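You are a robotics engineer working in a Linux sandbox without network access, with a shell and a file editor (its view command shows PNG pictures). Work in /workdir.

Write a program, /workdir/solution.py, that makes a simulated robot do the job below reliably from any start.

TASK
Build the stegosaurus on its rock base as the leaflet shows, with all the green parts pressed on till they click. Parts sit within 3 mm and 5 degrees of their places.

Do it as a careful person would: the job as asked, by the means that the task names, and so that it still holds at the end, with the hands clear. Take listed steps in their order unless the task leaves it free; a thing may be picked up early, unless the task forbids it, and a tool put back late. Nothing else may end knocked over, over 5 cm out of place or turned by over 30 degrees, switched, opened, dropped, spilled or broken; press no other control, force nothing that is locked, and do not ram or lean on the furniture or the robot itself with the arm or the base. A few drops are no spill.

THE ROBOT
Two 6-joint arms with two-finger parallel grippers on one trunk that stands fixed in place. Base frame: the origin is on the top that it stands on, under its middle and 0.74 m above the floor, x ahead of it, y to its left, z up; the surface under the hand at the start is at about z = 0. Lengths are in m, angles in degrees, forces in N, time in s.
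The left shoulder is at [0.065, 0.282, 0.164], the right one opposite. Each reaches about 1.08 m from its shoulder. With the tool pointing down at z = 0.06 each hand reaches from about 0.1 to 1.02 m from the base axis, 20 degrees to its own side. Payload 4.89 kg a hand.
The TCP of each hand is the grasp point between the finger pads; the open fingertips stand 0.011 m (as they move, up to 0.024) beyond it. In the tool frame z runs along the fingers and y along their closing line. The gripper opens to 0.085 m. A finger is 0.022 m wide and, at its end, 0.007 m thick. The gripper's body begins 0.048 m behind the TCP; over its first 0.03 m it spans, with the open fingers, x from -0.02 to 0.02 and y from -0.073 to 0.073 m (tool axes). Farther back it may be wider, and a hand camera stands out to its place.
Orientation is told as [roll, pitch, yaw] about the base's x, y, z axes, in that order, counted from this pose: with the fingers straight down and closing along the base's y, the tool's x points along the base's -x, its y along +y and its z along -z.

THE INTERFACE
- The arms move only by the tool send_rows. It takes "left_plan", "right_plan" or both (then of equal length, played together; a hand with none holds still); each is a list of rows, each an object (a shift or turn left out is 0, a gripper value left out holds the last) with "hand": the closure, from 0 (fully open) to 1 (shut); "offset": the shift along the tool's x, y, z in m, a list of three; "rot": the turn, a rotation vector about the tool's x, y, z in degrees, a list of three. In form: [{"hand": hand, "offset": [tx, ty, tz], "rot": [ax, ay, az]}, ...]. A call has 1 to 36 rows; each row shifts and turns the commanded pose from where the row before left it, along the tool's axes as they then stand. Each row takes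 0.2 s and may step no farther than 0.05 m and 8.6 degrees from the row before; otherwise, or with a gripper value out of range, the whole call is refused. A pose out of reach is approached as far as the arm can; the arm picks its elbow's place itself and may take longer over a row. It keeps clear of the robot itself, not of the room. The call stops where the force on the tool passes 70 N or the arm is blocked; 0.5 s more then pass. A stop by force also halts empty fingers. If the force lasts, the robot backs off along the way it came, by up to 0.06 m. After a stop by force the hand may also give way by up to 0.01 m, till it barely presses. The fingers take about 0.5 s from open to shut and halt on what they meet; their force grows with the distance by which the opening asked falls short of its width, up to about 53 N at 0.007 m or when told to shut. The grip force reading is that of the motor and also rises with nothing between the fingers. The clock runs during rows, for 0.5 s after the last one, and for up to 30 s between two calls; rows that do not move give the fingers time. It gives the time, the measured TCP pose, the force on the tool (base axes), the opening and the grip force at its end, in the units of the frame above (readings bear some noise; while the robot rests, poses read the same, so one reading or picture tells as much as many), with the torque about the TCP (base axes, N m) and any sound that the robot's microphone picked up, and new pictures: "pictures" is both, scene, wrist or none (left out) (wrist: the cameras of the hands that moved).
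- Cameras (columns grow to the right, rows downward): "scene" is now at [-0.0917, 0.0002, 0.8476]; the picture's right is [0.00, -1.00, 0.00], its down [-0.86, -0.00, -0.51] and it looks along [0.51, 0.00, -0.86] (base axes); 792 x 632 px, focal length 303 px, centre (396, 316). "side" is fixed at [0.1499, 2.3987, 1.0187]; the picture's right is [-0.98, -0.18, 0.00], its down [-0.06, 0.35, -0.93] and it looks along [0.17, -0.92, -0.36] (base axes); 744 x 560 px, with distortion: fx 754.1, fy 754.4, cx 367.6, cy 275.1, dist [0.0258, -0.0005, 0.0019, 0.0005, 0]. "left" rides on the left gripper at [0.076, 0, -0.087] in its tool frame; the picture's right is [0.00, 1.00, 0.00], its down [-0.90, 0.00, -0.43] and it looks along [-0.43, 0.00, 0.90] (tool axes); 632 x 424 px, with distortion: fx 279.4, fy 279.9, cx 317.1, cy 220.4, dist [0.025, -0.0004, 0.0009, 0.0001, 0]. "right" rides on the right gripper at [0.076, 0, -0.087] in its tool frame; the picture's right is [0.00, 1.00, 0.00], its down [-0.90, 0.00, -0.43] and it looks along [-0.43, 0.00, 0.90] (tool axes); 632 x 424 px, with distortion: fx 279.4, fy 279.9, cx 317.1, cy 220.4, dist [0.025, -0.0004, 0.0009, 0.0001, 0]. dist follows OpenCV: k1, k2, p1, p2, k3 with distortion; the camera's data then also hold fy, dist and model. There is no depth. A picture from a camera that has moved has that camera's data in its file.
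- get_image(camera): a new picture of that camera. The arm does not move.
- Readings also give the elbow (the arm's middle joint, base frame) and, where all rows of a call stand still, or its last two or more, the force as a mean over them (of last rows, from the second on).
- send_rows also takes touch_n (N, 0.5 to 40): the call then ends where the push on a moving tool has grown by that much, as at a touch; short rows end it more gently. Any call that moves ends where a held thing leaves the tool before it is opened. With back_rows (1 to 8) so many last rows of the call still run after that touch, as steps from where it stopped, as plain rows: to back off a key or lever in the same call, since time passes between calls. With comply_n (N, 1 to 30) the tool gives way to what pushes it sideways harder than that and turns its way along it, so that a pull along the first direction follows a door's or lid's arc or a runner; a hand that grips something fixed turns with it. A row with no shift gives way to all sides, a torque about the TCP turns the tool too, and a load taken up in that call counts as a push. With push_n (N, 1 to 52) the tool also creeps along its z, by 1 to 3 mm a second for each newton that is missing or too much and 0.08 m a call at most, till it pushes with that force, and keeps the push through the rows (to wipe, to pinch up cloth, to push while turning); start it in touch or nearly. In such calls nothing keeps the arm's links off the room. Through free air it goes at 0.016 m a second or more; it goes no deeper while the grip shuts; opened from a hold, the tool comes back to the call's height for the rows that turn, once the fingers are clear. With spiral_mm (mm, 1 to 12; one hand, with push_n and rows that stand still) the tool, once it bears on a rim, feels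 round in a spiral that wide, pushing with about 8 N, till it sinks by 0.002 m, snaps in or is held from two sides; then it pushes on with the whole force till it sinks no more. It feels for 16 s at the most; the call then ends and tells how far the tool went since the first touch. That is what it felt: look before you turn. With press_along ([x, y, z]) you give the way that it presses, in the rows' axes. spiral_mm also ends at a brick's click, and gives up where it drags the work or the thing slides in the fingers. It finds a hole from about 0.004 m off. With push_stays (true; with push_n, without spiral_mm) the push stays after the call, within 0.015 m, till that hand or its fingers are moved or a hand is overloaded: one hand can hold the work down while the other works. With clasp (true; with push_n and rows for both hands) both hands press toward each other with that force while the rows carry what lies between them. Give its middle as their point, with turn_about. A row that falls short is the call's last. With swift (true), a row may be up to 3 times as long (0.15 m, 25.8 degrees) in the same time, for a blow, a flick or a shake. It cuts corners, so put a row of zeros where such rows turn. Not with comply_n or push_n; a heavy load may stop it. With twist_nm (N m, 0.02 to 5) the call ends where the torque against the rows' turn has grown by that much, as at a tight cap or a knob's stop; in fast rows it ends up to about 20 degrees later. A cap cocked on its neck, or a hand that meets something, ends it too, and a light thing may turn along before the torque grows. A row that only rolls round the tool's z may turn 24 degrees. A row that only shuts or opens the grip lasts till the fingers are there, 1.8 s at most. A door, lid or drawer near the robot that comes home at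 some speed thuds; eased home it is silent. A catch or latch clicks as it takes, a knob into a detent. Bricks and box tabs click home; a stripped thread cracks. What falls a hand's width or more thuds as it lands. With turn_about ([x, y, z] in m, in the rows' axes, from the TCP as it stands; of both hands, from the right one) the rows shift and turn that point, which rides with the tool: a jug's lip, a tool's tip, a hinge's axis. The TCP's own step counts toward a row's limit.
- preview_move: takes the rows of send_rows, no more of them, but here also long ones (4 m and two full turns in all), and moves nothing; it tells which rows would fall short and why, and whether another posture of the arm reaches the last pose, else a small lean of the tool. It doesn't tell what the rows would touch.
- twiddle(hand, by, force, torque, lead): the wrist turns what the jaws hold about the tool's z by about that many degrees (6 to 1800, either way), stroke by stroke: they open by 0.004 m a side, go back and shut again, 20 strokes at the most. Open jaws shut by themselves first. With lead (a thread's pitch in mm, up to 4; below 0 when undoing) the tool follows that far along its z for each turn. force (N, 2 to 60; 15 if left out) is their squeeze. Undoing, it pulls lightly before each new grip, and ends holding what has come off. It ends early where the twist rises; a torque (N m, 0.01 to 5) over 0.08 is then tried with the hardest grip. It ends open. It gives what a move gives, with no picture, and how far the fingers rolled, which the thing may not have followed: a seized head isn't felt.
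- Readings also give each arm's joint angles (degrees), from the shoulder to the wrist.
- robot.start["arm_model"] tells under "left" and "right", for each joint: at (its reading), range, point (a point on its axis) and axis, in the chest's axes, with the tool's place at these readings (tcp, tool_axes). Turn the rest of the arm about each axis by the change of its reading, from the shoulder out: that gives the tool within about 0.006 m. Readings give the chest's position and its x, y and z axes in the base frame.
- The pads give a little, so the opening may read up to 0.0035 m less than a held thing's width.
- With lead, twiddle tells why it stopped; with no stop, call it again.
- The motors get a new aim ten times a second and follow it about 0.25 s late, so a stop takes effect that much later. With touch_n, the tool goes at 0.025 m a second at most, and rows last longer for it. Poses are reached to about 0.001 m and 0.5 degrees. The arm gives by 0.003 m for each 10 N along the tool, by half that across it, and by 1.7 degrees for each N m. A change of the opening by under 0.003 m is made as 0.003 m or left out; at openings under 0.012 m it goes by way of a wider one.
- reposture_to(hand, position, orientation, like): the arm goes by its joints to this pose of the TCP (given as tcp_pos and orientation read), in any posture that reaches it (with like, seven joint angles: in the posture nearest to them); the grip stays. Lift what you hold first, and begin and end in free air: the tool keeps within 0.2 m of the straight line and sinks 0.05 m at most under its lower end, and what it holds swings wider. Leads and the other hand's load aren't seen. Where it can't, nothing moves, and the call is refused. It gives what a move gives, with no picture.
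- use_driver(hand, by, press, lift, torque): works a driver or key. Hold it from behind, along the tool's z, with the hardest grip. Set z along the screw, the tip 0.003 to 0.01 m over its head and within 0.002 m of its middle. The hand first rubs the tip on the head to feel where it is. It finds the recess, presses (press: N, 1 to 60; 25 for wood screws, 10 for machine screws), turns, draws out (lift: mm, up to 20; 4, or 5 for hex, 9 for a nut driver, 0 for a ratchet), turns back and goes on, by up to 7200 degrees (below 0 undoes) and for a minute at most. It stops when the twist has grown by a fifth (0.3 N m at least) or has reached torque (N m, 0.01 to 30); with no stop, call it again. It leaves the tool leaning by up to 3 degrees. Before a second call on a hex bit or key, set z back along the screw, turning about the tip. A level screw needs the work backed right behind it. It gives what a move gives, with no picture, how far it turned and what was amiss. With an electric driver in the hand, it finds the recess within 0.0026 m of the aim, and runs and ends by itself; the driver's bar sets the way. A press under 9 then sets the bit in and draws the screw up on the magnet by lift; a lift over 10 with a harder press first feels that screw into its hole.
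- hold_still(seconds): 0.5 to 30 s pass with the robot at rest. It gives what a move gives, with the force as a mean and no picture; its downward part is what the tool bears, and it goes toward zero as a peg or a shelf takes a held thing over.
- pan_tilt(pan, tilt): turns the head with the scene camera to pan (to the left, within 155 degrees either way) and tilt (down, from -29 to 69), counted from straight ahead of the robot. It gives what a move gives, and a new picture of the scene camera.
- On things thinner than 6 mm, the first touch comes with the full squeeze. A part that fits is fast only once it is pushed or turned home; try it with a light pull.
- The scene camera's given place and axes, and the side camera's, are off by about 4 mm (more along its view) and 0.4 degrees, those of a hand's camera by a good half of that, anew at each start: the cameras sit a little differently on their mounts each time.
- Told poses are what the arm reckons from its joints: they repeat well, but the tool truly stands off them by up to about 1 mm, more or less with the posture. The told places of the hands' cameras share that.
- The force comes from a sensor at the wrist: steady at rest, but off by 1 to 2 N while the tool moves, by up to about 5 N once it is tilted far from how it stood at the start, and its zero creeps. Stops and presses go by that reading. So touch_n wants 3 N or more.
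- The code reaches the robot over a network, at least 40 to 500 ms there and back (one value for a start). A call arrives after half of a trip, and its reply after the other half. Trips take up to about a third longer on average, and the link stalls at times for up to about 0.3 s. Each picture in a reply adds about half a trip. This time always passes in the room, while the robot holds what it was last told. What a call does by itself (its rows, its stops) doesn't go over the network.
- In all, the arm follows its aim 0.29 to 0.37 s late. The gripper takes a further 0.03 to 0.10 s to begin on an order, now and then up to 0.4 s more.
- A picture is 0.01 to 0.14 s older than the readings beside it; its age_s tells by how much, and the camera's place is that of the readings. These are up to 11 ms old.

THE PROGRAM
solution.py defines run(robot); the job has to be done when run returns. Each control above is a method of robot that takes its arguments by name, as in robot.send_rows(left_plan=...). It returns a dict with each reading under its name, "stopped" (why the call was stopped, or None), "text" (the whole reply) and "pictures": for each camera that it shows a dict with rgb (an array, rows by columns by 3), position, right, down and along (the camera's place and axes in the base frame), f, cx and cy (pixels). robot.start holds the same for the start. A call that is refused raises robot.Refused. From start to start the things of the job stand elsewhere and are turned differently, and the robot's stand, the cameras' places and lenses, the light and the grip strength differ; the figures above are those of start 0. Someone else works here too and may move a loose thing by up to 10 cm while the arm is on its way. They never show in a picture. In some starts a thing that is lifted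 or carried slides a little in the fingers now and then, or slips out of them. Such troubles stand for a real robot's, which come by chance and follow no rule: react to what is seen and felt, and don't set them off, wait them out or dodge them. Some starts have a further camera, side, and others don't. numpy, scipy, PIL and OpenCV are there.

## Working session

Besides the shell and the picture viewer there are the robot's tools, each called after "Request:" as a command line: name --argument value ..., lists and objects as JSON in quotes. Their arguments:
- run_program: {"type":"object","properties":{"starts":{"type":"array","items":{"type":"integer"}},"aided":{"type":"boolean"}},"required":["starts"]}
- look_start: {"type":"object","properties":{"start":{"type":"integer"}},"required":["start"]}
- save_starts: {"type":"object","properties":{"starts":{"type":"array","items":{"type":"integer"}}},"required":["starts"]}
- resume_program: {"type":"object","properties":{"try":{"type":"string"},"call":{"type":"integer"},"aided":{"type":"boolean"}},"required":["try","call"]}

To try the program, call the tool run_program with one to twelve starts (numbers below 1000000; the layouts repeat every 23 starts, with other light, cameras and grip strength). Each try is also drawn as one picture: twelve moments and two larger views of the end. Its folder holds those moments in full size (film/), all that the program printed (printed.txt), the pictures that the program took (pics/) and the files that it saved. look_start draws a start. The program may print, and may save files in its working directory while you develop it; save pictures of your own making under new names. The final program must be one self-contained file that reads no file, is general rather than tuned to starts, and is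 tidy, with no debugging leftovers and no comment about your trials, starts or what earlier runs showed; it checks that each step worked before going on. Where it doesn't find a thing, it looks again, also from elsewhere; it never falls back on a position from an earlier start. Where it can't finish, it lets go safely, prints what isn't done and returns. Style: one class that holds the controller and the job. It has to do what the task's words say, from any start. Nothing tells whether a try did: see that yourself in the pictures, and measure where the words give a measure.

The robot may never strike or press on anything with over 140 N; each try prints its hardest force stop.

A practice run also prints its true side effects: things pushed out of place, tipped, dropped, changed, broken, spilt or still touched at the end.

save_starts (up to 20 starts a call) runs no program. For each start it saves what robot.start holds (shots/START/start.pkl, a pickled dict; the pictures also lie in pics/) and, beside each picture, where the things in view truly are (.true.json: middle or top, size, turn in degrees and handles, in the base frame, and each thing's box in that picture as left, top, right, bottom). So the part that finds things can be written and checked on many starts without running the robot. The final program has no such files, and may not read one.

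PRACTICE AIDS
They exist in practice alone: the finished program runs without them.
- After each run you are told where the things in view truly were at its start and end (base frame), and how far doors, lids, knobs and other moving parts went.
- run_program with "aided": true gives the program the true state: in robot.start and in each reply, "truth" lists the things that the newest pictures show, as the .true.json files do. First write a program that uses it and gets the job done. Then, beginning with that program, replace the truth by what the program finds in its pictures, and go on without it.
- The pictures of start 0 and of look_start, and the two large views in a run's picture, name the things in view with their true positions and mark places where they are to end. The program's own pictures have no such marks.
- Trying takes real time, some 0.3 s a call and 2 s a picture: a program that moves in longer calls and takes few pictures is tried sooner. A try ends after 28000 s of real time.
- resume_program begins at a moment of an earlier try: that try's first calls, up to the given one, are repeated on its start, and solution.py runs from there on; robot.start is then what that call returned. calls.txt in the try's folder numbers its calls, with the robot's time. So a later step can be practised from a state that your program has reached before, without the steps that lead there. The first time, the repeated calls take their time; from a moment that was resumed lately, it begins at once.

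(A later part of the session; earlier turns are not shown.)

```bash
cd /workdir; sed -n 1000,1480p dev/core.py
```

```text
            self.loose += [part] if part.share > 0.35 else known

    def parts_in_slots(self, view, masks):
        found = []
        for place in RACK_SLOTS:
            parts = [Record(kind=kind, pose=self.rack.pose @ place, share=0, range=0) for kind in masks]
            for part in parts:
                drawn = silhouette(view, KIT[part.kind].solids, part.pose)
                if part.kind == "spike" or masks[part.kind][drawn].sum() > 0.4 * drawn.sum():
                    part.share = self.fit(part, [view], (0.5, 0.5, 0.3, 1, 1, 1), (3, 2))
            found.append(max(parts, key=lambda part: part.share))
        return [part for part in found if part.share > SEEN]

    def take_rack_stock(self, view):
        """Notes where the rack stands and which parts are in its slots; returns whether the view shows it."""
        before, fits = self.rack.pose, []
        for x, y in product((0, 5, -5, 12, -12, 20, -20), repeat=2):
            self.rack.pose = before @ frame(x, y)
            share = self.fit(self.rack, [view], ON_TABLE, (8, 4, 2))
            if share > 0.45 and all(norm((self.rack.pose - pose)[:3, 3]) > 1 for _, pose in fits):
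                fits.append((share, self.rack.pose))
        self.loose = [thing for thing in self.loose if from_table(thing.kind)]
        masks = {each.kind: colour_mask(view, KIT[each.kind].colour)
                 for each in STEPS if not from_table(each.kind) and each.name not in self.built}
        best = Record(merit=0.0, pose=before, parts=[])
        for share, self.rack.pose in fits:  # its edges are faint, so the parts help to decide
            parts = self.parts_in_slots(view, masks)
            merit = share + sum(part.share - 0.3 for part in parts)
            if merit > best.merit:
                best = Record(merit=merit, pose=self.rack.pose, parts=parts)
        self.rack.pose = best.pose
        self.loose += best.parts
        return bool(fits)

    def locate(self, thing, views):
        """Finds the base or the rack afresh, in the first of the views that shows it."""
        xs, ys = (np.arange(*limits, 5) for limits in AREAS[thing.kind])
        before = thing.pose
        for view in views:
            thing.pose = find_outline([view], thing.kind, xs, ys, range(0, KIT[thing.kind].period, 4))
            if thing.kind == "base":
                self.follow(thing)
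            found = self.fit_either_way(thing, [view], ROUGH) > SEEN or self.search(thing, [view], ROUGH) > SEEN
            thing.pose = on_table(thing.pose) if found else before
            if thing.kind == "base":
                self.follow(thing)
            if found:
                return
        raise RuntimeError(f"the {thing.kind} is not to be seen")

    def follow(self, part):
        """Moves all that is built along with one part whose pose has been measured."""
        x, y, _, _, _, yaw = unframe(upright(part.pose) @ inv(part.place))
        for other in self.built.values():
            if other is not part:
                other.pose = frame(x, y, yaw=yaw) @ other.place

    def measure_model(self, name, views):
        """Fits a part of the model to the views; returns whether it was found about where it was."""
        part = self.built[name]
        before = part.pose
        if self.search(part, views, ON_MODEL) < SEEN:
            part.pose = before
            return False
        self.follow(part)
        return True

    def find_model(self, hand):
        self.locate(self.built["base"], self.surveys(hand))
        self.check_room()

    # ------------------------------------------------------------ getting ready

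    def find_leaflet(self):
        """Measures where the leaflet stands; returns each hand's view over the table."""
        self.move("left", pictures="scene")
        scene = self.view_of("scene")
        self.leaflet.pose = find_outline(
            [scene], "leaflet", np.arange(180, 420, 5), np.arange(-240, 241, 8), range(66, 116, 2))
        views = {hand: next(self.surveys(hand)) for hand in SIDE}
        x, y, _, _, _, yaw = unframe(self.leaflet.pose)
        self.leaflet.pose = find_outline([scene, *views.values()], "leaflet", x + np.arange(-12, 13, 2),
                                         y + np.arange(-90, 91, 3), yaw + np.arange(-3, 3.1, 0.5))
        return views

    def prepare(self):
        views = self.find_leaflet()
        self.leaflet.home = self.leaflet.pose
        self.rack = Record(kind="rack", pose=np.eye(4))
        self.built["base"] = Record(kind="base", pose=np.eye(4), place=np.eye(4))
        self.locate(self.rack, chain([views["left"]], self.surveys("left", 1)))
        self.locate(self.built["base"], chain([views["right"]], self.surveys("right", 1)))
        for view in chain(views.values(), islice(self.surveys("right", 1), 1)):
            self.take_stock(view)
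        self.make_room()
        for hand in ("right", "left"):
            self.persist(f"{hand} camera", self.calibrate, hand)

    def calibrate(self, hand):
        """Finds how the hand's camera truly sits, from views all round the base."""
        self.park(OTHER[hand])
        base, views, places = self.built["base"], [], []
        x, y = base.pose[:2, 3]
        for z, pitch, yaw in ((110, 0, 100), (75, -12, 35), (75, 12, -30), (75, -12, -90), (75, 0, -145)):
            goal = frame(x, y, z, pitch=pitch, yaw=SIDE[hand] * yaw) @ DOWN
            views.append(self.look(hand, *([goal] if views else self.route(hand, goal))))
            if self.search(base, views[-1:], ROUGH) < 0.4:
                break
            places.append(base.pose[:3, 3])
        else:
            matrix = np.vstack([np.c_[np.eye(3, 2), -view.told[:3, :3]] for view in views])
            x, y, *shift = np.linalg.lstsq(matrix, np.concatenate(places), rcond=None)[0]
            base.pose, self.mount_error[hand] = frame(x, y, yaw=unframe(base.pose)[5]), frame(*shift)
            self.fit(base, views, ON_TABLE, (4, 3, 2), calibrate=True)
            if all(self.agreement(base, view) > SEEN for view in views):
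                return
        self.mount_error[hand] = np.eye(4)
        self.find_model(hand)
        raise RuntimeError("the base is not where it was")

    def working_poses(self):
        """(hand, pose) for the places that the job takes the hands to."""
        base = self.built["base"].pose
        spots = [(HAND[part.kind], *middle(part)[:2], 27) for part in self.loose]
        spots += [("left", *(self.rack.pose @ place)[:2, 3], 40) for place in RACK_SLOTS]
        for side in (1, -1):
            spots += [("right", *apply(base, (x, side * 40, z))) for x, z in ((45, 55), (-45, 55), (-144, 100))]
            spots += [("left", *apply(base, (x, side * 46, z))) for x, z in ((0, 45), (-111, 120), (175, 110))]
        holding = base @ PLACES["head"] @ head_grip(35) @ frame(z=-55)
        return [(hand, frame(x, y, z) @ DOWN) for hand, x, y, z in spots] + [("right", holding)]

    def better_place(self, margin):
        """Where to slide the leaflet's stand if an arm would pass it by less than a margin, else None."""
        spheres = np.vstack([arm_spheres(self.start, hand, pose) for hand, pose in self.working_poses()])
        here = self.leaflet.pose
        gap = leaflet_gap(here, spheres)
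        if gap > margin:
            return None
        points = apply(inv(here), np.vstack([apply(thing.pose, KIT[thing.kind].points) for thing in self.things()]))
        options = []
        for along, back in product(range(-160, 161, 10), (0, 15, -15, 30, -30)):
            swept = faces([np.vstack([block(0, 90, 420, 180, -1, 60) + end for end in (0, (along, back, 0))])])
            room = min(leaflet_gap(here @ frame(along, back), spheres), 2 * outside(swept, points))
            options.append((min(room, 24) - 0.03 * np.hypot(along, back) - 0.05 * abs(back), room, along, back))
        _, room, along, back = max(options)
        return here @ frame(along, back) if room > gap + 8 else None

    def check_room(self):
        if self.better_place(4) is not None:
            raise RuntimeError("the leaflet is in the way")

    def make_room(self):
        for _ in range(3):
            goal = self.better_place(10)
            if goal is None:
                return
            self.slide_leaflet(goal)

    def slide_leaflet(self, goal):
        """Takes the leaflet by its top edge and slides it, with its stand, to a pose."""
        hand = "left" if (self.leaflet.pose + goal)[1, 3] < 0 else "right"
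        side = SIDE[hand]
        for each in SIDE:
            self.park(each, slid_to=goal)
        for lean, along in product((30, 15, 45, 0), (110, 60, 150, 190)):
            grip = BOARD @ frame(side * along, 1.5, 300, pitch=side * lean) @ frame(yaw=90 - 90 * side) @ DOWN
            first, last = self.leaflet.pose @ grip, goal @ grip
            before, after = frame(z=70) @ first, frame(z=70) @ last
            ahead = frame(420 - before[0, 3], z=30) @ before
            if self.reaches(hand, ahead, before, first, last, after):
                break
        else:
            raise RuntimeError("the leaflet is out of reach")
        self.move(hand, ahead, before, opening=60)
        if not self.move(hand, first, stride=10, touch_n=5):
            self.grip(hand, 0)
            self.move(hand, last, stride=6)
            self.leaflet.pose = goal
            self.grip(hand, 60)
        after = frame(z=70) @ self.tool(hand)
        self.move(hand, after, frame(420 - after[0, 3], z=30) @ after)
        self.park(hand)
        self.find_leaflet()

    # ------------------------------------------------------------ taking a part

    def find_on_table(self, hand, kind):
        """A standing part of a kind, and a view of it from close by."""
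        last_seen = [thing for thing in self.loose if thing.kind == kind]
        for overview in chain([None], self.surveys(hand)):
            if overview:
                self.take_stock(overview)
            for _ in range(4):
                guesses = [thing for thing in self.loose if thing.kind == kind
                           or "leg" in kind and "leg" in thing.kind and thing.range > 300]
                if not guesses:
                    break
                self.check_room()
                guess = min(guesses, key=lambda thing: (thing.kind != kind, -thing.share))
                x, y, _ = middle(guess)
                yaw = (90 if KIT[kind].period == 180 else unframe(guess.pose)[5]) - KIT[kind].grip.turn
                view = self.look(hand, *self.route(hand, frame(max(x, 300), y, 120, yaw=yaw) @ DOWN), opening=STROKE)
                self.forget(guess)
                self.take_stock(view)
                for part in self.loose:
                    if part.kind == kind and part.share > SEEN and norm(middle(part) - middle(guess)) < 22:
                        return part, view
        self.stray = Record(kind=kind, pose=(last_seen + [self.built["base"]])[0].pose)
        raise RuntimeError(f"no standing {kind} is to be seen")

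    def view_rack(self, hand, shift):
        """Takes stock of the rack from above a place along it; returns the view."""
        for _ in range(3):
            self.rack.pose = on_table(self.rack.pose)
            x, y, _, _, _, yaw = unframe(self.rack.pose @ frame(shift))
            goal = frame(x, y, 130, yaw=wrap(yaw - 90, 180)) @ DOWN
            view = self.look(hand, *self.route(hand, goal), opening=STROKE)
            if self.take_rack_stock(view):
                return view
            self.locate(self.rack, self.surveys(hand))
        raise RuntimeError("the rack is not to be seen")

    def find_in_rack(self, hand, kind):
        """A part of a kind in the rack, and a view of it."""
        for shift in (0, 40, -40):
            view = self.view_rack(hand, shift)
            parts = [part for part in self.loose if part.kind == kind]
            if parts:
                return max(parts, key=lambda part: part.share), view
        self.stray = Record(kind=kind, pose=self.rack.pose)
        raise RuntimeError(f"no {kind} is to be seen in the rack")

    def line_up(self, part):
        """Of the two poses of a part that is alike at both ends, chooses the one that faces as the base does."""
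        if KIT[part.kind].period == 180 and (inv(part.pose) @ self.built["base"].pose)[0, 0] < 0:
            part.pose = part.pose @ frame(yaw=180)

    def grasp(self, part, lean):
        """The tool's pose for taking a standing part."""
        grip = KIT[part.kind].grip
        x, y, z = apply(part.pose, (grip.x, 0, grip.tip + 11 * np.sin(np.radians(abs(lean)))))
        return frame(x, y, z, pitch=lean, yaw=unframe(part.pose)[5] - grip.turn) @ frame(z=reach(grip.width)) @ DOWN

    def choose_grasp(self, hand, part):
        """The lean and opening with which the hand gets at a standing part best, or None."""
        options = []
        for lean, margin in product((0, 15, -15, 30, -30), (14, 9)):
            opening = KIT[part.kind].grip.width + margin
            gap = self.clearance(self.grasp(part, lean), opening, part)
            if gap > -3:
                options.append((min(gap, 1.2) - 0.03 * abs(lean) + 0.02 * margin, lean, opening))
        for _, lean, opening in sorted(options, reverse=True):
            grasp = self.grasp(part, lean)
            if (count_near(grasp, self.missed, 8) < 2
                    and self.reaches(hand, over(part) @ grasp, frame(-3, z=-3) @ grasp, frame(z=70) @ grasp)):
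                return lean, opening
        return None

    def take(self, hand, kind):
        """Picks up a part of a kind: the stray one, if there is one."""
        laid_out = from_table(kind)
        if self.stray:
            part, view = self.stray, self.stray.view
        else:
            part, view = (self.find_on_table if laid_out else self.find_in_rack)(hand, kind)
        self.line_up(part)
        choice = self.choose_grasp(hand, part)
        if choice is None:
            self.make_stray(part)
            raise RuntimeError(f"the {kind} cannot be taken as it stands")
        lean, opening = choice
        goal = over(part) @ self.grasp(part, lean)
        close = self.look(hand, *([goal] if laid_out and not self.stray else self.route(hand, goal)), opening=opening)
        if laid_out:
            self.fit(part, [view, close], ON_TABLE, (3, 2))
        elif self.stray:
            self.fit(part, [view, close], ON_MODEL, (3, 2))
        else:
            self.fit_in_slot(part, [view, close])
        grasp = self.grasp(part, lean)
        if self.agreement(part, close) < 0.4:
            self.forget(part)
            self.missed.append(grasp)
            raise RuntimeError(f"the {kind} is no longer where it was")
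        self.move(hand, over(part) @ grasp)
        self.pick_up(hand, part, grasp, KIT[kind].grip.width)

    def close_on(self, hand, kind, grasp, width):
        """Feels forward to a grasp and shuts the fingers on a part."""
        start, opening = self.tool(hand), self.opening(hand)
        if not self.move(hand, grasp, stride=10, touch_n=6) or norm((self.tool(hand) - grasp)[:3, 3]) < 3:
            self.grip(hand, 0)
            if -4 < self.opening(hand) - width < 3:
                return
            self.grip(hand, opening)
        self.missed.append(grasp)
        self.move(hand, start, stride=10)
        raise RuntimeError(f"the fingers did not get hold of the {kind}")

    def pick_up(self, hand, part, grasp, width):
        self.close_on(hand, part.kind, grasp, width)
        self.forget(part)
        pose, part.pose, part.width = part.pose, inv(self.tool(hand)) @ part.pose, self.opening(hand)
        self.held[hand], self.stray = part, None
        if not from_table(part.kind) and 0.85 < pose[2, 2] < 0.999:  # its tab may be wedged in a slot
            self.move(hand, upright(pose) @ inv(part.pose), stride=3)
        self.move(hand, frame(z=15) @ self.tool(hand), stride=6)

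    # ------------------------------------------------------------ a part that went astray

    def unknown_blobs(self, view, kind):
        """The patches of a kind's colour that no known thing accounts for."""
        model, eye = KIT[kind], view.camera[:3, 3]
        known = silhouette(view, gripper(self.opening(view.hand))[:-1], view.tool)
        known[-40:] = True  # the gripper's body
        for thing in self.things():
            other = KIT[thing.kind]
            if other.colour == model.colour and apply(inv(view.camera) @ thing.pose, other.corners)[:, 2].min() > 20:
                known |= silhouette(view, other.solids, thing.pose)
        mask = colour_mask(view, model.colour) & (1 - cv2.dilate(known.astype(np.uint8), np.ones((7, 7), np.uint8)))
        for operation, size in ((cv2.MORPH_OPEN, 3), (cv2.MORPH_CLOSE, 9)):
            mask = cv2.morphologyEx(mask, operation, np.ones((size, size), np.uint8))
        for contour in cv2.findContours(mask, cv2.RETR_EXTERNAL, cv2.CHAIN_APPROX_SIMPLE)[0]:
            centre, radius = cv2.minEnclosingCircle(contour)
            spot = point_at(view, np.array(centre), 10)
            ranges = [range_to(thing, eye, spot) - 5 for thing in (self.leaflet, *self.built.values())]
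            spot = eye + min(norm(spot - eye), *ranges) * unit(spot - eye)
            scale = apply(inv(view.camera), spot)[2] / view.focal[0]
            if (0.25 < radius * scale / model.radius < 2.5 and cv2.contourArea(contour) * scale ** 2 > 25
                    and 200 < spot[0] < 700 and abs(spot[1]) < 650
                    and (np.isinf(ranges[0]) or spot[2] < 10 + 0.4 * model.radius)):
                size = radius * scale / norm(spot - eye)
                yield Record(view=view, spot=spot, size=size, contour=contour[:, 0].astype(float))

    def hand_for(self, spot, hand):
        """The hand that works best at a spot: the given one, if its arm has room there."""
        tool = frame(max(spot[0], 380), spot[1], 30) @ DOWN
        return max(hand, OTHER[hand], key=lambda each: min(self.room(each, tool), 15, 215 + SIDE[each] * spot[1]))

    def overviews(self, first):
        """Views over the table from both hands in turn."""
        surveys = {hand: self.surveys(hand) for hand in (first, OTHER[first])}
        for _, hand in product(LOOKOUTS, surveys):
            self.park(OTHER[hand], wide=True)
            yield from islice(surveys[hand], 1)

    def views_round(self, hand, spot):
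        """Three views of a spot from all round, from as low as the hand and the arm can go; or none."""
        self.park(OTHER[hand], wide=True)
        x, y = np.clip(spot[:2], (310, -480), (650, 480))
        for z in range(100, 301, 40):
            goals = [frame(x, y, z, yaw=SIDE[hand] * yaw) @ DOWN for yaw in range(90, -131, -55)]
            # The stray part may lie on top of the model.
            if all(self.clearance(goal, STROKE) > 12 and way_down(frame(z=-35) @ goal, STROKE, self.built.values()) > 0
                   for goal in goals) and self.can_go(hand, *goals):
                return [self.look(hand, *self.route(hand, goal), opening=STROKE) for goal in goals[::2]]
        return []

    def refresh(self, views):
        """Follows the model, the rack and the standing parts where the views show that they have moved."""
        near = norm((self.built["base"].pose - views[0].tool)[:2, 3]) < 140
        if not self.measure_model("base", views) and near:
            self.find_model(views[0].hand)
        before, self.rack.pose = self.rack.pose, on_table(self.rack.pose)
        if self.search(self.rack, views, ON_TABLE) < 0.45:
            self.rack.pose = before
        for part in self.loose:
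            if not from_table(part.kind):
                part.pose = self.rack.pose @ inv(before) @ part.pose

    def is_possible(self, part):
        """Whether a part is no known one, rests on something and, but for its tab or socket, is inside nothing."""
        model = KIT[part.kind]
        if any(KIT[thing.kind].colour == model.colour and norm(middle(thing) - middle(part)) < 4.5
               for thing in self.things()):
            return False
        lowest = apply(part.pose, model.corners)[:, 2].min()
        if lowest < -3.5 or lowest > 4 and self.is_clear(model, part.pose, 4):
            return False
        body = apply(part.pose, model.points[model.points[:, 2] > 10.5])
        return all(outside(KIT[thing.kind].planes, apply(inv(thing.pose), body)) > -3
                   for thing in (self.rack, *self.built.values()))

    def fit_to_blobs(self, views, blobs, guesses):
        """(share of edges found, pose) for the way of lying of the stray part that suits some blobs best."""
        part, model = self.stray, KIT[self.stray.kind]
        if blobs:
            planes = np.vstack([tangent_planes(blob) for blob in blobs])
            guesses = guesses + poses_between(model.corners, planes)
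            if not from_table(part.kind):
                guesses += poses_between(model.corners[model.corners[:, 2] > 8], planes)
            guesses += [frame(*meeting_point(blobs)[0], yaw=yaw) @ frame(*-model.middle - (0, 0, 8))
                        for yaw in range(0, model.period, 30)]
        best = Record(merit=0.0, share=0.0, pose=part.pose)

        def improve(poses, spread, bonus=0.0):
            for part.pose in poses:
                share = self.fit(part, views, spread, (6, 4, 2) if model.radius < 40 else (12, 8, 4, 2))
                cover = np.mean([covered(part, blob) for blob in blobs] or 0)
                merit = share + bonus + 0.5 * cover
                if merit > best.merit and (cover > 0.4 or share > 0.7) and self.is_possible(part):
                    best.merit, best.share, best.pose = merit, share, part.pose

        improve(guesses, ANYHOW)
        improve([rested(part.kind, pose) for pose in guesses], RESTING, 0.06)
        flips = [(0, 0, 0, 0, 0, 180), (0, 0, 0, 180, 0, 0), (0, 0, 0, 0, 180, 0)]
        jitters = np.random.default_rng(0).normal(0, 3 * [5] + 3 * [280 / model.radius], (2, 60, 6))
        for change in chain(flips, jitters[0], flips, jitters[1], flips):
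            if 0.2 < best.share < 0.75:
                improve([best.pose @ frame(*model.middle) @ frame(*change) @ frame(*-model.middle)], ANYHOW)
        if best.share:
            improve([rested(part.kind, best.pose)], RESTING, 0.06)
        return best.share, best.pose

    def fit_stray(self, views, spot):
        """Finds how the stray part lies near a spot; returns the share of its edges that were found."""
        part = self.stray
        guesses = [part.pose] if norm((middle(part) - spot)[:2]) < 45 else []
        per_view = [list(self.unknown_blobs(view, part.kind)) for view in views]
        results = [(0.0, part.pose)]
        for blobs in groupings(per_view, spot, KIT[part.kind].radius)[:4] or [[]]:
            if results[-1][0] < 0.68:
                results.append(self.fit_to_blobs(views, blobs, guesses))
        share, part.pose = max(results, key=lambda result: result[0])
        return share

    def find_stray(self, hand):
        """Looks for the stray part where it was last, then wherever its colour shows."""
        part, last = self.stray, middle(self.stray)
        spots, tried, overviews = [last], [], self.overviews(self.hand_for(last, hand))
        best = Record(share=0.0, pose=part.pose)
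        while len(tried) < 12 and best.share < 0.6:
            spots = [spot for spot in spots if all(norm((spot - other)[:2]) > 25 for other in tried)]
            if spots:
                tried.append(min(spots, key=lambda spot: norm((spot - last)[:2])))
                views = self.views_round(self.hand_for(tried[-1], hand), tried[-1])
                if views:
                    self.refresh(views)
                    share = self.fit_stray(views, tried[-1])
                    if share > best.share:
                        best = Record(share=share, pose=part.pose, views=views)
                    part.pose = best.pose
            else:
                views = list(islice(overviews, 1))
                if not views:
                    break
            spots += [blob.spot for view in views for blob in self.unknown_blobs(view, part.kind)]
        if best.share < SEEN:
            self.stray = None
            raise RuntimeError(f"the stray {part.kind} is not to be seen")
        part.view = max(best.views, key=lambda view: self.agreement(part, view))

    def is_clear(self, model, pose, gap, *more):
        """Whether a shape at a pose keeps a gap to the things around it."""
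        near = sorted((norm(middle(thing) - apply(pose, model.middle)) - KIT[thing.kind].radius, index, thing)
                      for index, thing in enumerate([*self.things(), self.leaflet, *more]))
        return all(gap_between(model, pose, KIT[thing.kind], thing.pose) > gap
                   for distance, _, thing in near if distance < model.radius + gap)

    def taking_grips(self, kind, tool, width):
        """The grasps, relative to a part, with which the other hand can take it from a tool that holds it."""
        grasps = [frame(z=rise) @ self.grasp(Record(kind=kind, pose=np.eye(4)), lean) @ frame(yaw=flip)
                  for rise, lean, flip in product((0, 5), (0, 20, -20, 35, -35), (0, 180))]
        taker, giver = hand_shape(KIT[kind].grip.width + 10), hand_shape(width + 8)
        return [grasp for grasp in grasps
                if grasp[:3, 2] @ tool[:3, 2] > -0.45 and gap_between(taker, grasp, giver, tool) > 3]

    def choose_pinch(self, part, hands):
        """(hand, tool pose, width) of a pinch to stand a part up, else to hand it over, else to move it; or None."""
        if not all(self.is_clear(KIT[part.kind], frame(z=z) @ part.pose, -2) for z in (25, 50, 75)):
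            return None
        options = sorted(pinches(part), key=lambda option: -option[0])
        for suits, hand in product((can_stand, lambda *hold: self.taking_grips(part.kind, *hold), None), hands):
            for _, tool, width in options:
                opened, model = tool @ frame(z=reach(width) - reach(width + 8)), hand_shape(width + 8)
                if (apply(opened, model.corners)[:, 2].min() > -0.5 and not count_near(tool, self.tried, 7)
                        and SIDE[hand] * tool[1, 3] > -200
                        and (suits is None or suits(inv(part.pose) @ tool, width))
                        and self.is_clear(model, opened, 0, part) and self.clearance(opened, width + 8) > -1
                        and self.can_go(hand, tool @ frame(z=-50), tool, frame(z=90) @ tool)):
                    return hand, tool, width
```

```bash
cd /workdir; sed -n 1480,1946p dev/core.py
```

```text
                    return hand, tool, width
        return None

    def choose_shove(self, part, hands):
        """(hand, first pose, last pose) for pushing a part along with shut fingers, to where there is more room."""
        model, fingers, centre = KIT[part.kind], hand_shape(0), middle(part)
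        corners = apply(part.pose, model.corners)
        shifts = np.array([length * frame(yaw=yaw)[:3, 0] for length in (65, 30) for yaw in range(0, 360, 20)])
        stances = [frame(yaw=turn) @ frame(pitch=lean) @ frame(yaw=spin - turn) @ DOWN for lean in (0, 25, 45)
                   for turn in range(0, 360 if lean else 1, 45) for spin in (0, 90, -90, 180)]
        for shift in shifts[np.argsort(-self.floor_room((centre + shifts)[:, :2]))]:
            x, y, _ = centre + shift
            path = [frame(*share * shift) for share in (0.3, 0.7, 1)]
            if not (300 < x < 630 and abs(y) < 460
                    and all(self.is_clear(model, on @ part.pose, -0.3 * model.radius) for on in path)):
                continue
            behind = centre + unit(shift) * (((corners - centre) @ unit(shift)).min() - 16)
            for stance, hand in product(stances, hands):
                first = frame(*behind[:2]) @ stance @ frame(z=-reach(0))
                first[2, 3] += max(corners[:, 2].min(), 0) + 1.5 - apply(first, fingers.corners)[:, 2].min()
                last = path[-1] @ first
                before, after = first @ frame(z=-60), last @ frame(z=-60)
                if (SIDE[hand] * first[1, 3] > -200 and not count_near(first, self.tried, 7)
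                        and self.is_clear(fingers, first, 0.5, part)
                        and all(self.is_clear(fingers, on @ first, 0.5) for on in path)
                        and self.clearance(before, 0) > 2 and self.clearance(after, 0) > 2
                        and self.can_go(hand, before, first, last, after)):
                    return hand, first, last
        self.tried = []
        raise RuntimeError(f"the fingers cannot get at the {part.kind}")

    def shove(self, hand, first, last):
        self.tried.append(first)
        self.move(hand, *self.route(hand, first @ frame(z=-60)), opening=0)
        if not self.move(hand, first, stride=10, touch_n=5):
            self.move(hand, last, stride=5, touch_n=5)
            self.stray.pose = frame(*(self.tool(hand) - first)[:2, 3]) @ self.stray.pose
        self.move(hand, self.tool(hand) @ frame(z=-60), stride=12)

    def hand_over(self, giver, grasps):
        """Passes the held part to the other hand, the two tools leaning towards each other."""
        taker, part = OTHER[giver], self.held[giver]
        width, hold = KIT[part.kind].grip.width, inv(part.pose)
        spots = [spot for spot in self.free_spots(giver) if abs(spot[1]) < 200][:24:4]
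        for z, (x, y), swivel, grasp in product((100, 160, 220), spots, (0, 30, -30), grasps):
            up, left = -unit(hold[:3, 2] + grasp[:3, 2]), SIDE[giver] * unit(grasp[:3, 2] - hold[:3, 2])
            axes = frame(*KIT[part.kind].middle)
            axes[:3, :3] = np.c_[np.cross(left, up), left, up]
            place = frame(x, y, z, yaw=swivel) @ inv(axes)
            goals = {giver: place @ hold, taker: place @ grasp}
            if (all(self.is_clear(WRIST, goal @ frame(z=back), 10) for goal in goals.values() for back in (0, -70))
                    and self.is_clear(KIT[part.kind], place, 10)
                    and all(self.can_go(hand, goal @ frame(z=-70), goal) for hand, goal in goals.items())):
                break
        else:
            raise RuntimeError(f"the hands cannot meet to pass the {part.kind}")
        self.move(giver, *self.route(giver, goals[giver]))
        offered = Record(kind=part.kind, pose=self.tool(giver) @ part.pose)
        view = self.look(taker, *self.route(taker, offered.pose @ grasp @ frame(z=-70)), opening=width + 10)
        if self.fit(offered, [view], OFFERED) > 0.45:
            part.pose = inv(self.tool(giver)) @ offered.pose
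        grasp = self.tool(giver) @ part.pose @ grasp
        self.move(taker, grasp @ frame(z=-50))
        self.close_on(taker, part.kind, grasp, width)
        part.pose, part.width = inv(self.tool(taker)) @ self.tool(giver) @ part.pose, self.opening(taker)
        self.held[giver], self.held[taker] = None, part
        self.grip(giver, self.opening(giver) + 8)
        self.move(giver, self.tool(giver) @ frame(z=-70), stride=12)
        self.park(giver, wide=True)

    def floor_room(self, spots):
        """How far some spots on the table are from its edge and from all that stands or will stand on it."""
        free = np.minimum(80, 0.6 * (650 - spots[:, 0]))
        for thing in [*self.things(), *self.planned(STEPS), self.leaflet]:
            sides = ConvexHull(apply(thing.pose, KIT[thing.kind].corners)[:, :2]).equations
            free = np.minimum(free, (spots @ sides[:, :2].T + sides[:, 2]).max(1))
        return free

    def free_spots(self, hand):
        """Places on the table, first those that are roomy and handy for a hand's part."""
        spots = np.array(list(product(range(350, 591, 30), range(-420, 421, 30))))
        ends = self.tool(hand)[:2, 3], (450, SIDE[HAND[self.held[hand].kind]] * 150)
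        return spots[np.argsort(0.06 * sum(norm(spots - end, axis=1) for end in ends) - self.floor_room(spots))]

    def free_place(self, hand, outward=-200):
        """The tool's pose for putting its part on the table, upright if the grip allows it."""
        part, width = self.held[hand], round(self.opening(hand))
        model, user = KIT[part.kind], HAND[part.kind]
        stance = np.eye(4) if can_stand(inv(part.pose), width) else DOWN @ part.pose
        stance = frame(*-apply(stance, model.middle)[:2], -apply(stance, model.corners)[:, 2].min()) @ stance
        for (x, y), yaw in product(self.free_spots(hand), (90, -90, 0, 180)):
            place = frame(x, y, yaw=yaw) @ stance
            goal = place @ inv(part.pose)
            back = goal @ frame(z=-45)
            if (SIDE[hand] * y > outward and not count_near(goal, self.tried, 40)
                    and self.hand_for((x, y), user) == user and self.room(user, frame(x, y, 30) @ DOWN) > 5
                    and self.is_clear(model, place, 15) and self.is_clear(hand_shape(width + 10), goal, 10)
                    and self.can_go(hand, frame(z=25) @ goal, frame(z=-12) @ goal, back, frame(z=120) @ back)):
                return goal
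        self.tried = []
        raise RuntimeError(f"there is no free spot for the {part.kind}")

    def set_down(self, hand):
        """Puts the held part on a free spot of the table; on another one if it meets something there."""
        for _ in range(3):
            goal = self.free_place(hand)
            self.tried.append(goal)
            self.move(hand, *self.route(hand, frame(z=25) @ goal))
            self.move(hand, frame(z=-12) @ goal, stride=3, touch_n=4)
            if (self.tool(hand) - goal)[2, 3] < 13:
                break
        self.push(hand, 1, 1.4)
        self.lose(hand)
        self.grip(hand, self.opening(hand) + 10)
        self.move(hand, self.tool(hand) @ frame(z=-45), stride=12)

    def ready_to_take(self, hand, part):
        """Whether a part stands upright where the hand has seen it and can take it."""
        if part.pose[2, 2] < 0.998 or part.view.hand != hand:
            return False
        part.pose = upright(part.pose)
        self.line_up(part)
        grasp = self.grasp(part, 0)
        return (self.is_clear(hand_shape(KIT[part.kind].grip.width + 9), grasp, 0.5)
                and self.choose_grasp(hand, part) is not None)

    def set_right(self, part, hand, tool, width):
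        """Pinches a part and sets it down, by way of the other hand if that will make it stand."""
        self.tried.append(tool)
        self.move(hand, *self.route(hand, tool @ frame(z=-50)), opening=width + 8)
        self.pick_up(hand, part, tool, width)
        hold = inv(part.pose)
        grasps = [] if can_stand(hold, width) else self.taking_grips(part.kind, hold, width)
        if grasps:
            self.hand_over(hand, grasps)
        self.set_down(OTHER[hand] if grasps else hand)

    def stand_up(self, hand):
        """Sees to it that the stray part stands upright where the hand can take it."""
        for _ in range(5):
            self.find_stray(hand)
            part = self.stray
            if self.ready_to_take(hand, part):
                return
            hands = part.view.hand, OTHER[part.view.hand]
            for each in hands:
                self.park(each, wide=True)
            pinch = self.choose_pinch(part, hands)
            if pinch:
                self.set_right(part, *pinch)
            else:
                self.shove(*self.choose_shove(part, hands))
        raise RuntimeError(f"the {self.stray.kind} will not stand")

    # ------------------------------------------------------------ holding the model

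    def give_aid(self, hand, aid):
        """Has the hand hold the model as a step needs it, or wait aside."""
        if self.aid[hand] != aid:
            self.withdraw(hand)
        if aid is None:
            self.park(hand)
        elif self.aid[hand] is None:
            self.park(OTHER[hand])
            (self.hold_head if aid == "head" else self.hold_down)(hand, aid)

    def approach_model(self, hand, name, pose, opening):
        """Brings the hand to a pose relative to a part of the model, and measures that part from there."""
        for _ in range(3):
            view = self.look(hand, *self.route(hand, self.built[name].pose @ pose), opening=opening)
            if self.measure_model(name, [view]):
                return upright(self.built[name].pose)
            self.find_model(hand)
        raise RuntimeError(f"the {name} is not to be seen on the model")

    def hold_down(self, hand, force):
        side = SIDE[hand]
        spot = frame(side * 40, 0, 31, pitch=side * 15) @ frame(z=reach(0) + 4, yaw=90 + 90 * side) @ DOWN
        back = self.approach_model(hand, "back", frame(z=45) @ spot, 0)
        self.aid[hand] = force
        self.move(hand, back @ spot, stride=15)
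        self.push(hand, 8, 2)
        if abs((self.tool(hand) - back @ spot)[2, 3] + 5) > 4:
            raise RuntimeError("the fingers missed the model's back")
        self.push(hand, force, 1.6, push_stays=True)

    def hold_head(self, hand, aid):
        neck = self.approach_model(hand, "neck", frame(-73, 0, 70) @ frame(pitch=-20) @ DOWN, 45)
        head = neck @ inv(PLACES["neck"]) @ PLACES["head"]
        for lean in (50, 45, 40, 35, 30):
            flatter = head @ head_grip(lean + 4)
            if self.room(hand, flatter @ frame(z=-55)) > 5 and self.reaches(hand, flatter @ frame(z=-55), flatter):
                break
        grip = head @ head_grip(lean)
        self.aid[hand] = aid
        self.move(hand, grip @ frame(z=-55))
        self.move(hand, grip, stride=10, touch_n=5)
        self.grip(hand, 0)
        if abs(self.opening(hand) - KIT["head"].grip.width) > 4:
            raise RuntimeError("the fingers missed the model's head")

    def withdraw(self, hand):
        if self.aid[hand] == "head":
            self.grip(hand, 45)
            self.move(hand, self.tool(hand) @ frame(z=-60), stride=15)
        elif self.aid[hand]:
            self.move(hand, frame(z=55) @ self.tool(hand), stride=6)
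        self.aid[hand] = None

    # ------------------------------------------------------------ fitting a part

    def measure_load(self, hand, views, doubtful):
        """Finds how the part sits in the fingers, where it may have slid."""
        part = self.held[hand]
        gripped = part.pose
        share, fitted = self.fit(part, views, IN_HAND), part.pose
        # Too little of a thin part shows between the fingers to search widely without cause.
        if share < 0.6 and (doubtful or from_table(part.kind) or self.opening(hand) < part.width - 0.55):
            guesses = [frame(x, 0, z + 15, pitch=pitch) @ frame(z=-15) @ gripped
                       for pitch, x, z in product((0, 12, -12, 24, -24), (0, 6, -6), (0, 6, -4, 12))]
            if self.fit_best(part, views, SLID, guesses, enough=0.75) < max(0.6, share + 0.15):
                part.pose = fitted

    def aim(self, step, doubtful):
        """Measures the held part and its seat from both sides; returns the seat's pose."""
        hand, part, parent = step.hand, self.held[step.hand], self.built[step.parent]
        for _ in range(3):
            seat = upright(parent.pose @ step.seat)
            spots = [seat @ frame(y=side * 40) @ inv(part.pose) for side in (1, -1)]
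            spots.sort(key=lambda spot: norm((spot - self.tool(hand))[:2, 3]))
            lift = frame(z=self.flying_height(hand, *spots) - spots[0][2, 3])
            views = [self.look(hand, *self.route(hand, lift @ spots[0])), self.look(hand, lift @ spots[1])]
            self.measure_load(hand, views, doubtful)
            if self.measure_model(step.parent, views):
                seat = upright(parent.pose @ step.seat)
                self.move(hand, lift @ seat @ inv(part.pose))
                return seat
            if self.aid[OTHER[hand]] is None:
                self.find_model(hand)
        raise RuntimeError(f"the {step.parent} is not to be seen on the model")

    def gap(self, hand, seat):
        """How high the held part stands over its seat."""
        return (self.tool(hand) @ self.held[hand].pose - seat)[2, 3]

    def rock(self, hand):
        """Presses the held part down while rocking it a little about each axis."""
        rows = [{"rot": (1.3 * sign * axis).tolist()} for axis in np.eye(3)[::-1] for sign in 2 * (1, 0, -1, -1, 0, 1)]
        self.send(hand, rows, push_n=18, press_along=(-self.tool(hand)[2, :3]).tolist(),
                  turn_about=(self.held[hand].pose[:3, 3] / 1000).tolist())

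    def work_on(self, hand, seat, touch, spiral):
        """Works a green part down its peg as far as its catch; returns whether it got there."""
        if touch <= NEARLY_HOME:
            if not self.clicked:
                self.push(hand, 26, 2)
            return True
        for attempt in range(4):
            self.rock(hand)
            if self.clicked or self.gap(hand, seat) <= NEARLY_HOME:
                return True
            on_rim = attempt == 0 and self.gap(hand, seat) > touch - 1.5
            if on_rim and not self.push(hand, 8, 0.6, spiral_mm=spiral):
                break
        return self.gap(hand, seat) < touch - 2.5

    def feel_in(self, hand, seat, touch, spiral, depth):
        """Feels a part with no catch into its seat; returns whether it went in."""
        if NEARLY_HOME < touch < depth - NEARLY_HOME:
            self.push(hand, 9, 1.6)
        if self.gap(hand, seat) > NEARLY_HOME and not self.push(hand, 8, 0.6, spiral_mm=spiral):
            return False
        if self.gap(hand, seat) > 2.5:
            self.push(hand, 9, 1.6)
        return self.gap(hand, seat) < max(depth - 4, touch - depth + 2.5)

    def insert(self, hand, seat, depth, spiral):
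        """Lowers the held part onto its seat and feels it in; returns whether it went in."""
        part = self.held[hand]
        self.move(hand, frame(z=depth + 2.5) @ seat @ inv(part.pose), stride=12, still=1, touch_n=5)
        self.push(hand, 6, 0.4 * depth + 0.4)
        touch = self.gap(hand, seat)
        if touch < -4:
            raise RuntimeError(f"the {part.kind} met no seat")
        if KIT[part.kind].colour == "green":
            fitted = self.work_on(hand, seat, touch, spiral)
        else:
            fitted = self.feel_in(hand, seat, touch, spiral, depth)
        if not fitted and touch > depth + 1.5:
            part.pose = frame(z=touch - depth) @ part.pose
        return fitted

    def press_home(self, step, shift):
        """Presses a green part from above with shut fingers until it clicks."""
        hand, part, model = step.hand, self.built[step.name], KIT[step.kind]
        height = model.corners[:, 2].max() + reach(0)
        top = part.pose @ frame(model.grip.x + shift, 0, height, yaw=-model.grip.turn) @ DOWN
        self.move(hand, *self.route(hand, frame(z=15) @ top))
        self.move(hand, opening=0, still=3)
        self.move(hand, frame(z=8) @ top)
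        self.push(hand, 8, 2.4)
        if -4 < (self.tool(hand) - top)[2, 3] < 7:
            for force in (30, 40, 51):
                if not self.clicked:
                    self.push(hand, force, 1.8)
        self.push(hand, 1, 1.6)

    def inspect(self, step, height=3.0):
        """Looks whether a part sits on its seat, or no more than some height over it."""
        hand, part, parent = step.hand, self.built[step.name], self.built[step.parent]
        self.rise(hand, self.flying_height(hand, self.tool(hand), self.tool(hand)) - self.tool(hand)[2, 3])
        above = self.tool(hand)
        for side in (1, -1):
            view = self.look(hand, frame(*parent.pose[:3, 1] * side * 40) @ above)
            if self.measure_model(step.parent, [view]):
                share = self.fit(part, [view], ON_MODEL)
                error = unframe(inv(parent.pose @ step.seat) @ part.pose)
                self.follow(parent)
                if share > 0.4 and norm(error[:3] / (3, 3, height)) < 1 and norm(error[3:]) < 5:
                    return True
        return False

    def note_built(self, step, part):
        self.built[step.name], part.place = part, PLACES[step.name]
        part.pose = upright(self.built[step.parent].pose @ step.seat)

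    def attach(self, step):
        """Puts the held part into its seat and lets go of it."""
        hand, part = step.hand, self.held[step.hand]
        self.clicked = False
        for spiral in (3, 5):
            fitted = self.insert(hand, self.aim(step, spiral > 3), step.depth, spiral)
            self.push(hand, 1, 1.4)
            if fitted:
                self.held[hand] = None
                self.note_built(step, part)
                self.grip(hand, KIT[step.kind].grip.width + 9)
                return
            self.rise(hand, step.depth + 8)
        raise RuntimeError(f"the {step.name} does not go in")

    def secure(self, step):
        """Presses a part home if it has to click, and checks that it sits on its seat."""
        green = KIT[step.kind].colour == "green"
        for shift in (0, 4, -4):
            if green and not self.clicked:
                self.press_home(step, shift)
            seated = self.inspect(step)
            if seated and (self.clicked or not green):
                return
        if not seated:
            raise RuntimeError(f"the {step.name} is not on its seat")
        self.silent.append(step.name)

    def stayed_in_seat(self, step):
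        """Looks whether the stray part is in its seat after all, and if so notes it as built."""
        hand, part, last = step.hand, self.stray, self.stray.pose
        if norm((self.built[step.parent].pose @ step.seat - last)[:3, 3]) > 30:
            return False
        self.note_built(step, part)
        above = self.grasp(part, 0)
        above[2, 3] = self.flying_height(hand, above, above)
        self.move(hand, *self.route(hand, above), opening=KIT[part.kind].grip.width + 9)
        if self.inspect(step, 5.0 if KIT[part.kind].colour == "green" else 3.0):
            self.stray = None
            return True
        self.built.pop(step.name).pose = last
        return False

    # ------------------------------------------------------------ the whole job

    def stand_down(self):
        """Frees both hands and takes them out of the way."""
        for hand in SIDE:
            self.withdraw(hand)
        for hand in sorted(SIDE, key=lambda hand: (bool(self.held[hand]), -SIDE[hand] * self.tool(hand)[1, 3])):
            self.rise(hand, 20)
            if self.held[hand]:
                self.set_down(hand)
            self.park(hand, wide=True)

    def walled_in(self, part):
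        """Whether the model, as it will stand when a part's turn comes, would keep the hand from it."""
        turn = max(index for index, each in enumerate(STEPS) if each.kind == part.kind)
        self.line_up(part)
        return way_down(self.grasp(part, 0), KIT[part.kind].grip.width + 14, self.planned(STEPS[:turn])) < 0.5

    def put_aside(self, hand):
        self.stand_up(hand)
        self.take(hand, self.stray.kind)
        self.set_down(hand)
        self.aside.append(self.stray)
        self.stray = None

    def clear_rack(self, hand):
        """Stands those of the rack's parts on the table that the tail would overhang."""
        if self.stray:
            self.put_aside(hand)
        for shift in {place[0, 3] for place in RACK_SLOTS
                      if self.walled_in(Record(kind="pink plate", pose=self.rack.pose @ place))}:
            self.stand_down()
            self.view_rack(hand, shift)
            for part in [part for part in self.loose if not from_table(part.kind) and self.walled_in(part)]:
                self.make_stray(part)
                self.put_aside(hand)

    def do(self, step):
        self.check_room()
        if self.stray and not self.stayed_in_seat(step):
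            self.stand_up(step.hand)
            self.take(step.hand, step.kind)
        self.withdraw(step.hand)
        self.give_aid(OTHER[step.hand], step.aid)
        if step.name not in self.built:
            if not self.held[step.hand]:
                self.take(step.hand, step.kind)
            self.attach(step)
        self.secure(step)

    def persist(self, name, action, *arguments):
        """Carries out an action; after trouble, frees the hands and tries again."""
        self.tried, self.missed = [], []
        for attempt in range(12):
            try:
                if attempt or self.stray:
                    self.stand_down()
                    self.make_room()
                return action(*arguments)
            except RuntimeError as trouble:
                print(f"{name}, attempt {attempt + 1}: {trouble}")
                self.stray = self.built.pop(name, self.stray)
        raise RuntimeError(f"no attempt worked for the {name}")

    def tidy(self):
        """Takes the hands clear and sees that the leaflet stands where it stood."""
        self.stand_down()
        self.find_leaflet()
        for _ in range(3):
            error = unframe(inv(self.leaflet.home) @ self.leaflet.pose)
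            if norm(error[:2]) < 20 and abs(error[5]) < 6:
                return
            self.slide_leaflet(self.leaflet.home)

    def build(self):
        self.prepare()
        for each in STEPS:
            if each.kind == "tail":
                self.persist("room for the tail", self.clear_rack, each.hand)
            self.make_stray(next((part for part in self.aside if part.kind == each.kind), None))
            self.persist(each.name, self.do, each)

    def run(self):
        for task in (self.build, self.tidy):
            try:
                task()
            except (RuntimeError, self.robot.Refused) as trouble:
                print(f"Stopped: {trouble}")
        missing = [each.name for each in STEPS if each.name not in self.built]
        for fault, names in (("Not fitted", missing), ("Not heard to click", self.silent)):
            if names:
                print(f"{fault}: {', '.join(names)}")
        if not missing + self.silent:
            print("The stegosaurus is built.")


def run(robot):
    Builder(robot).run()
```

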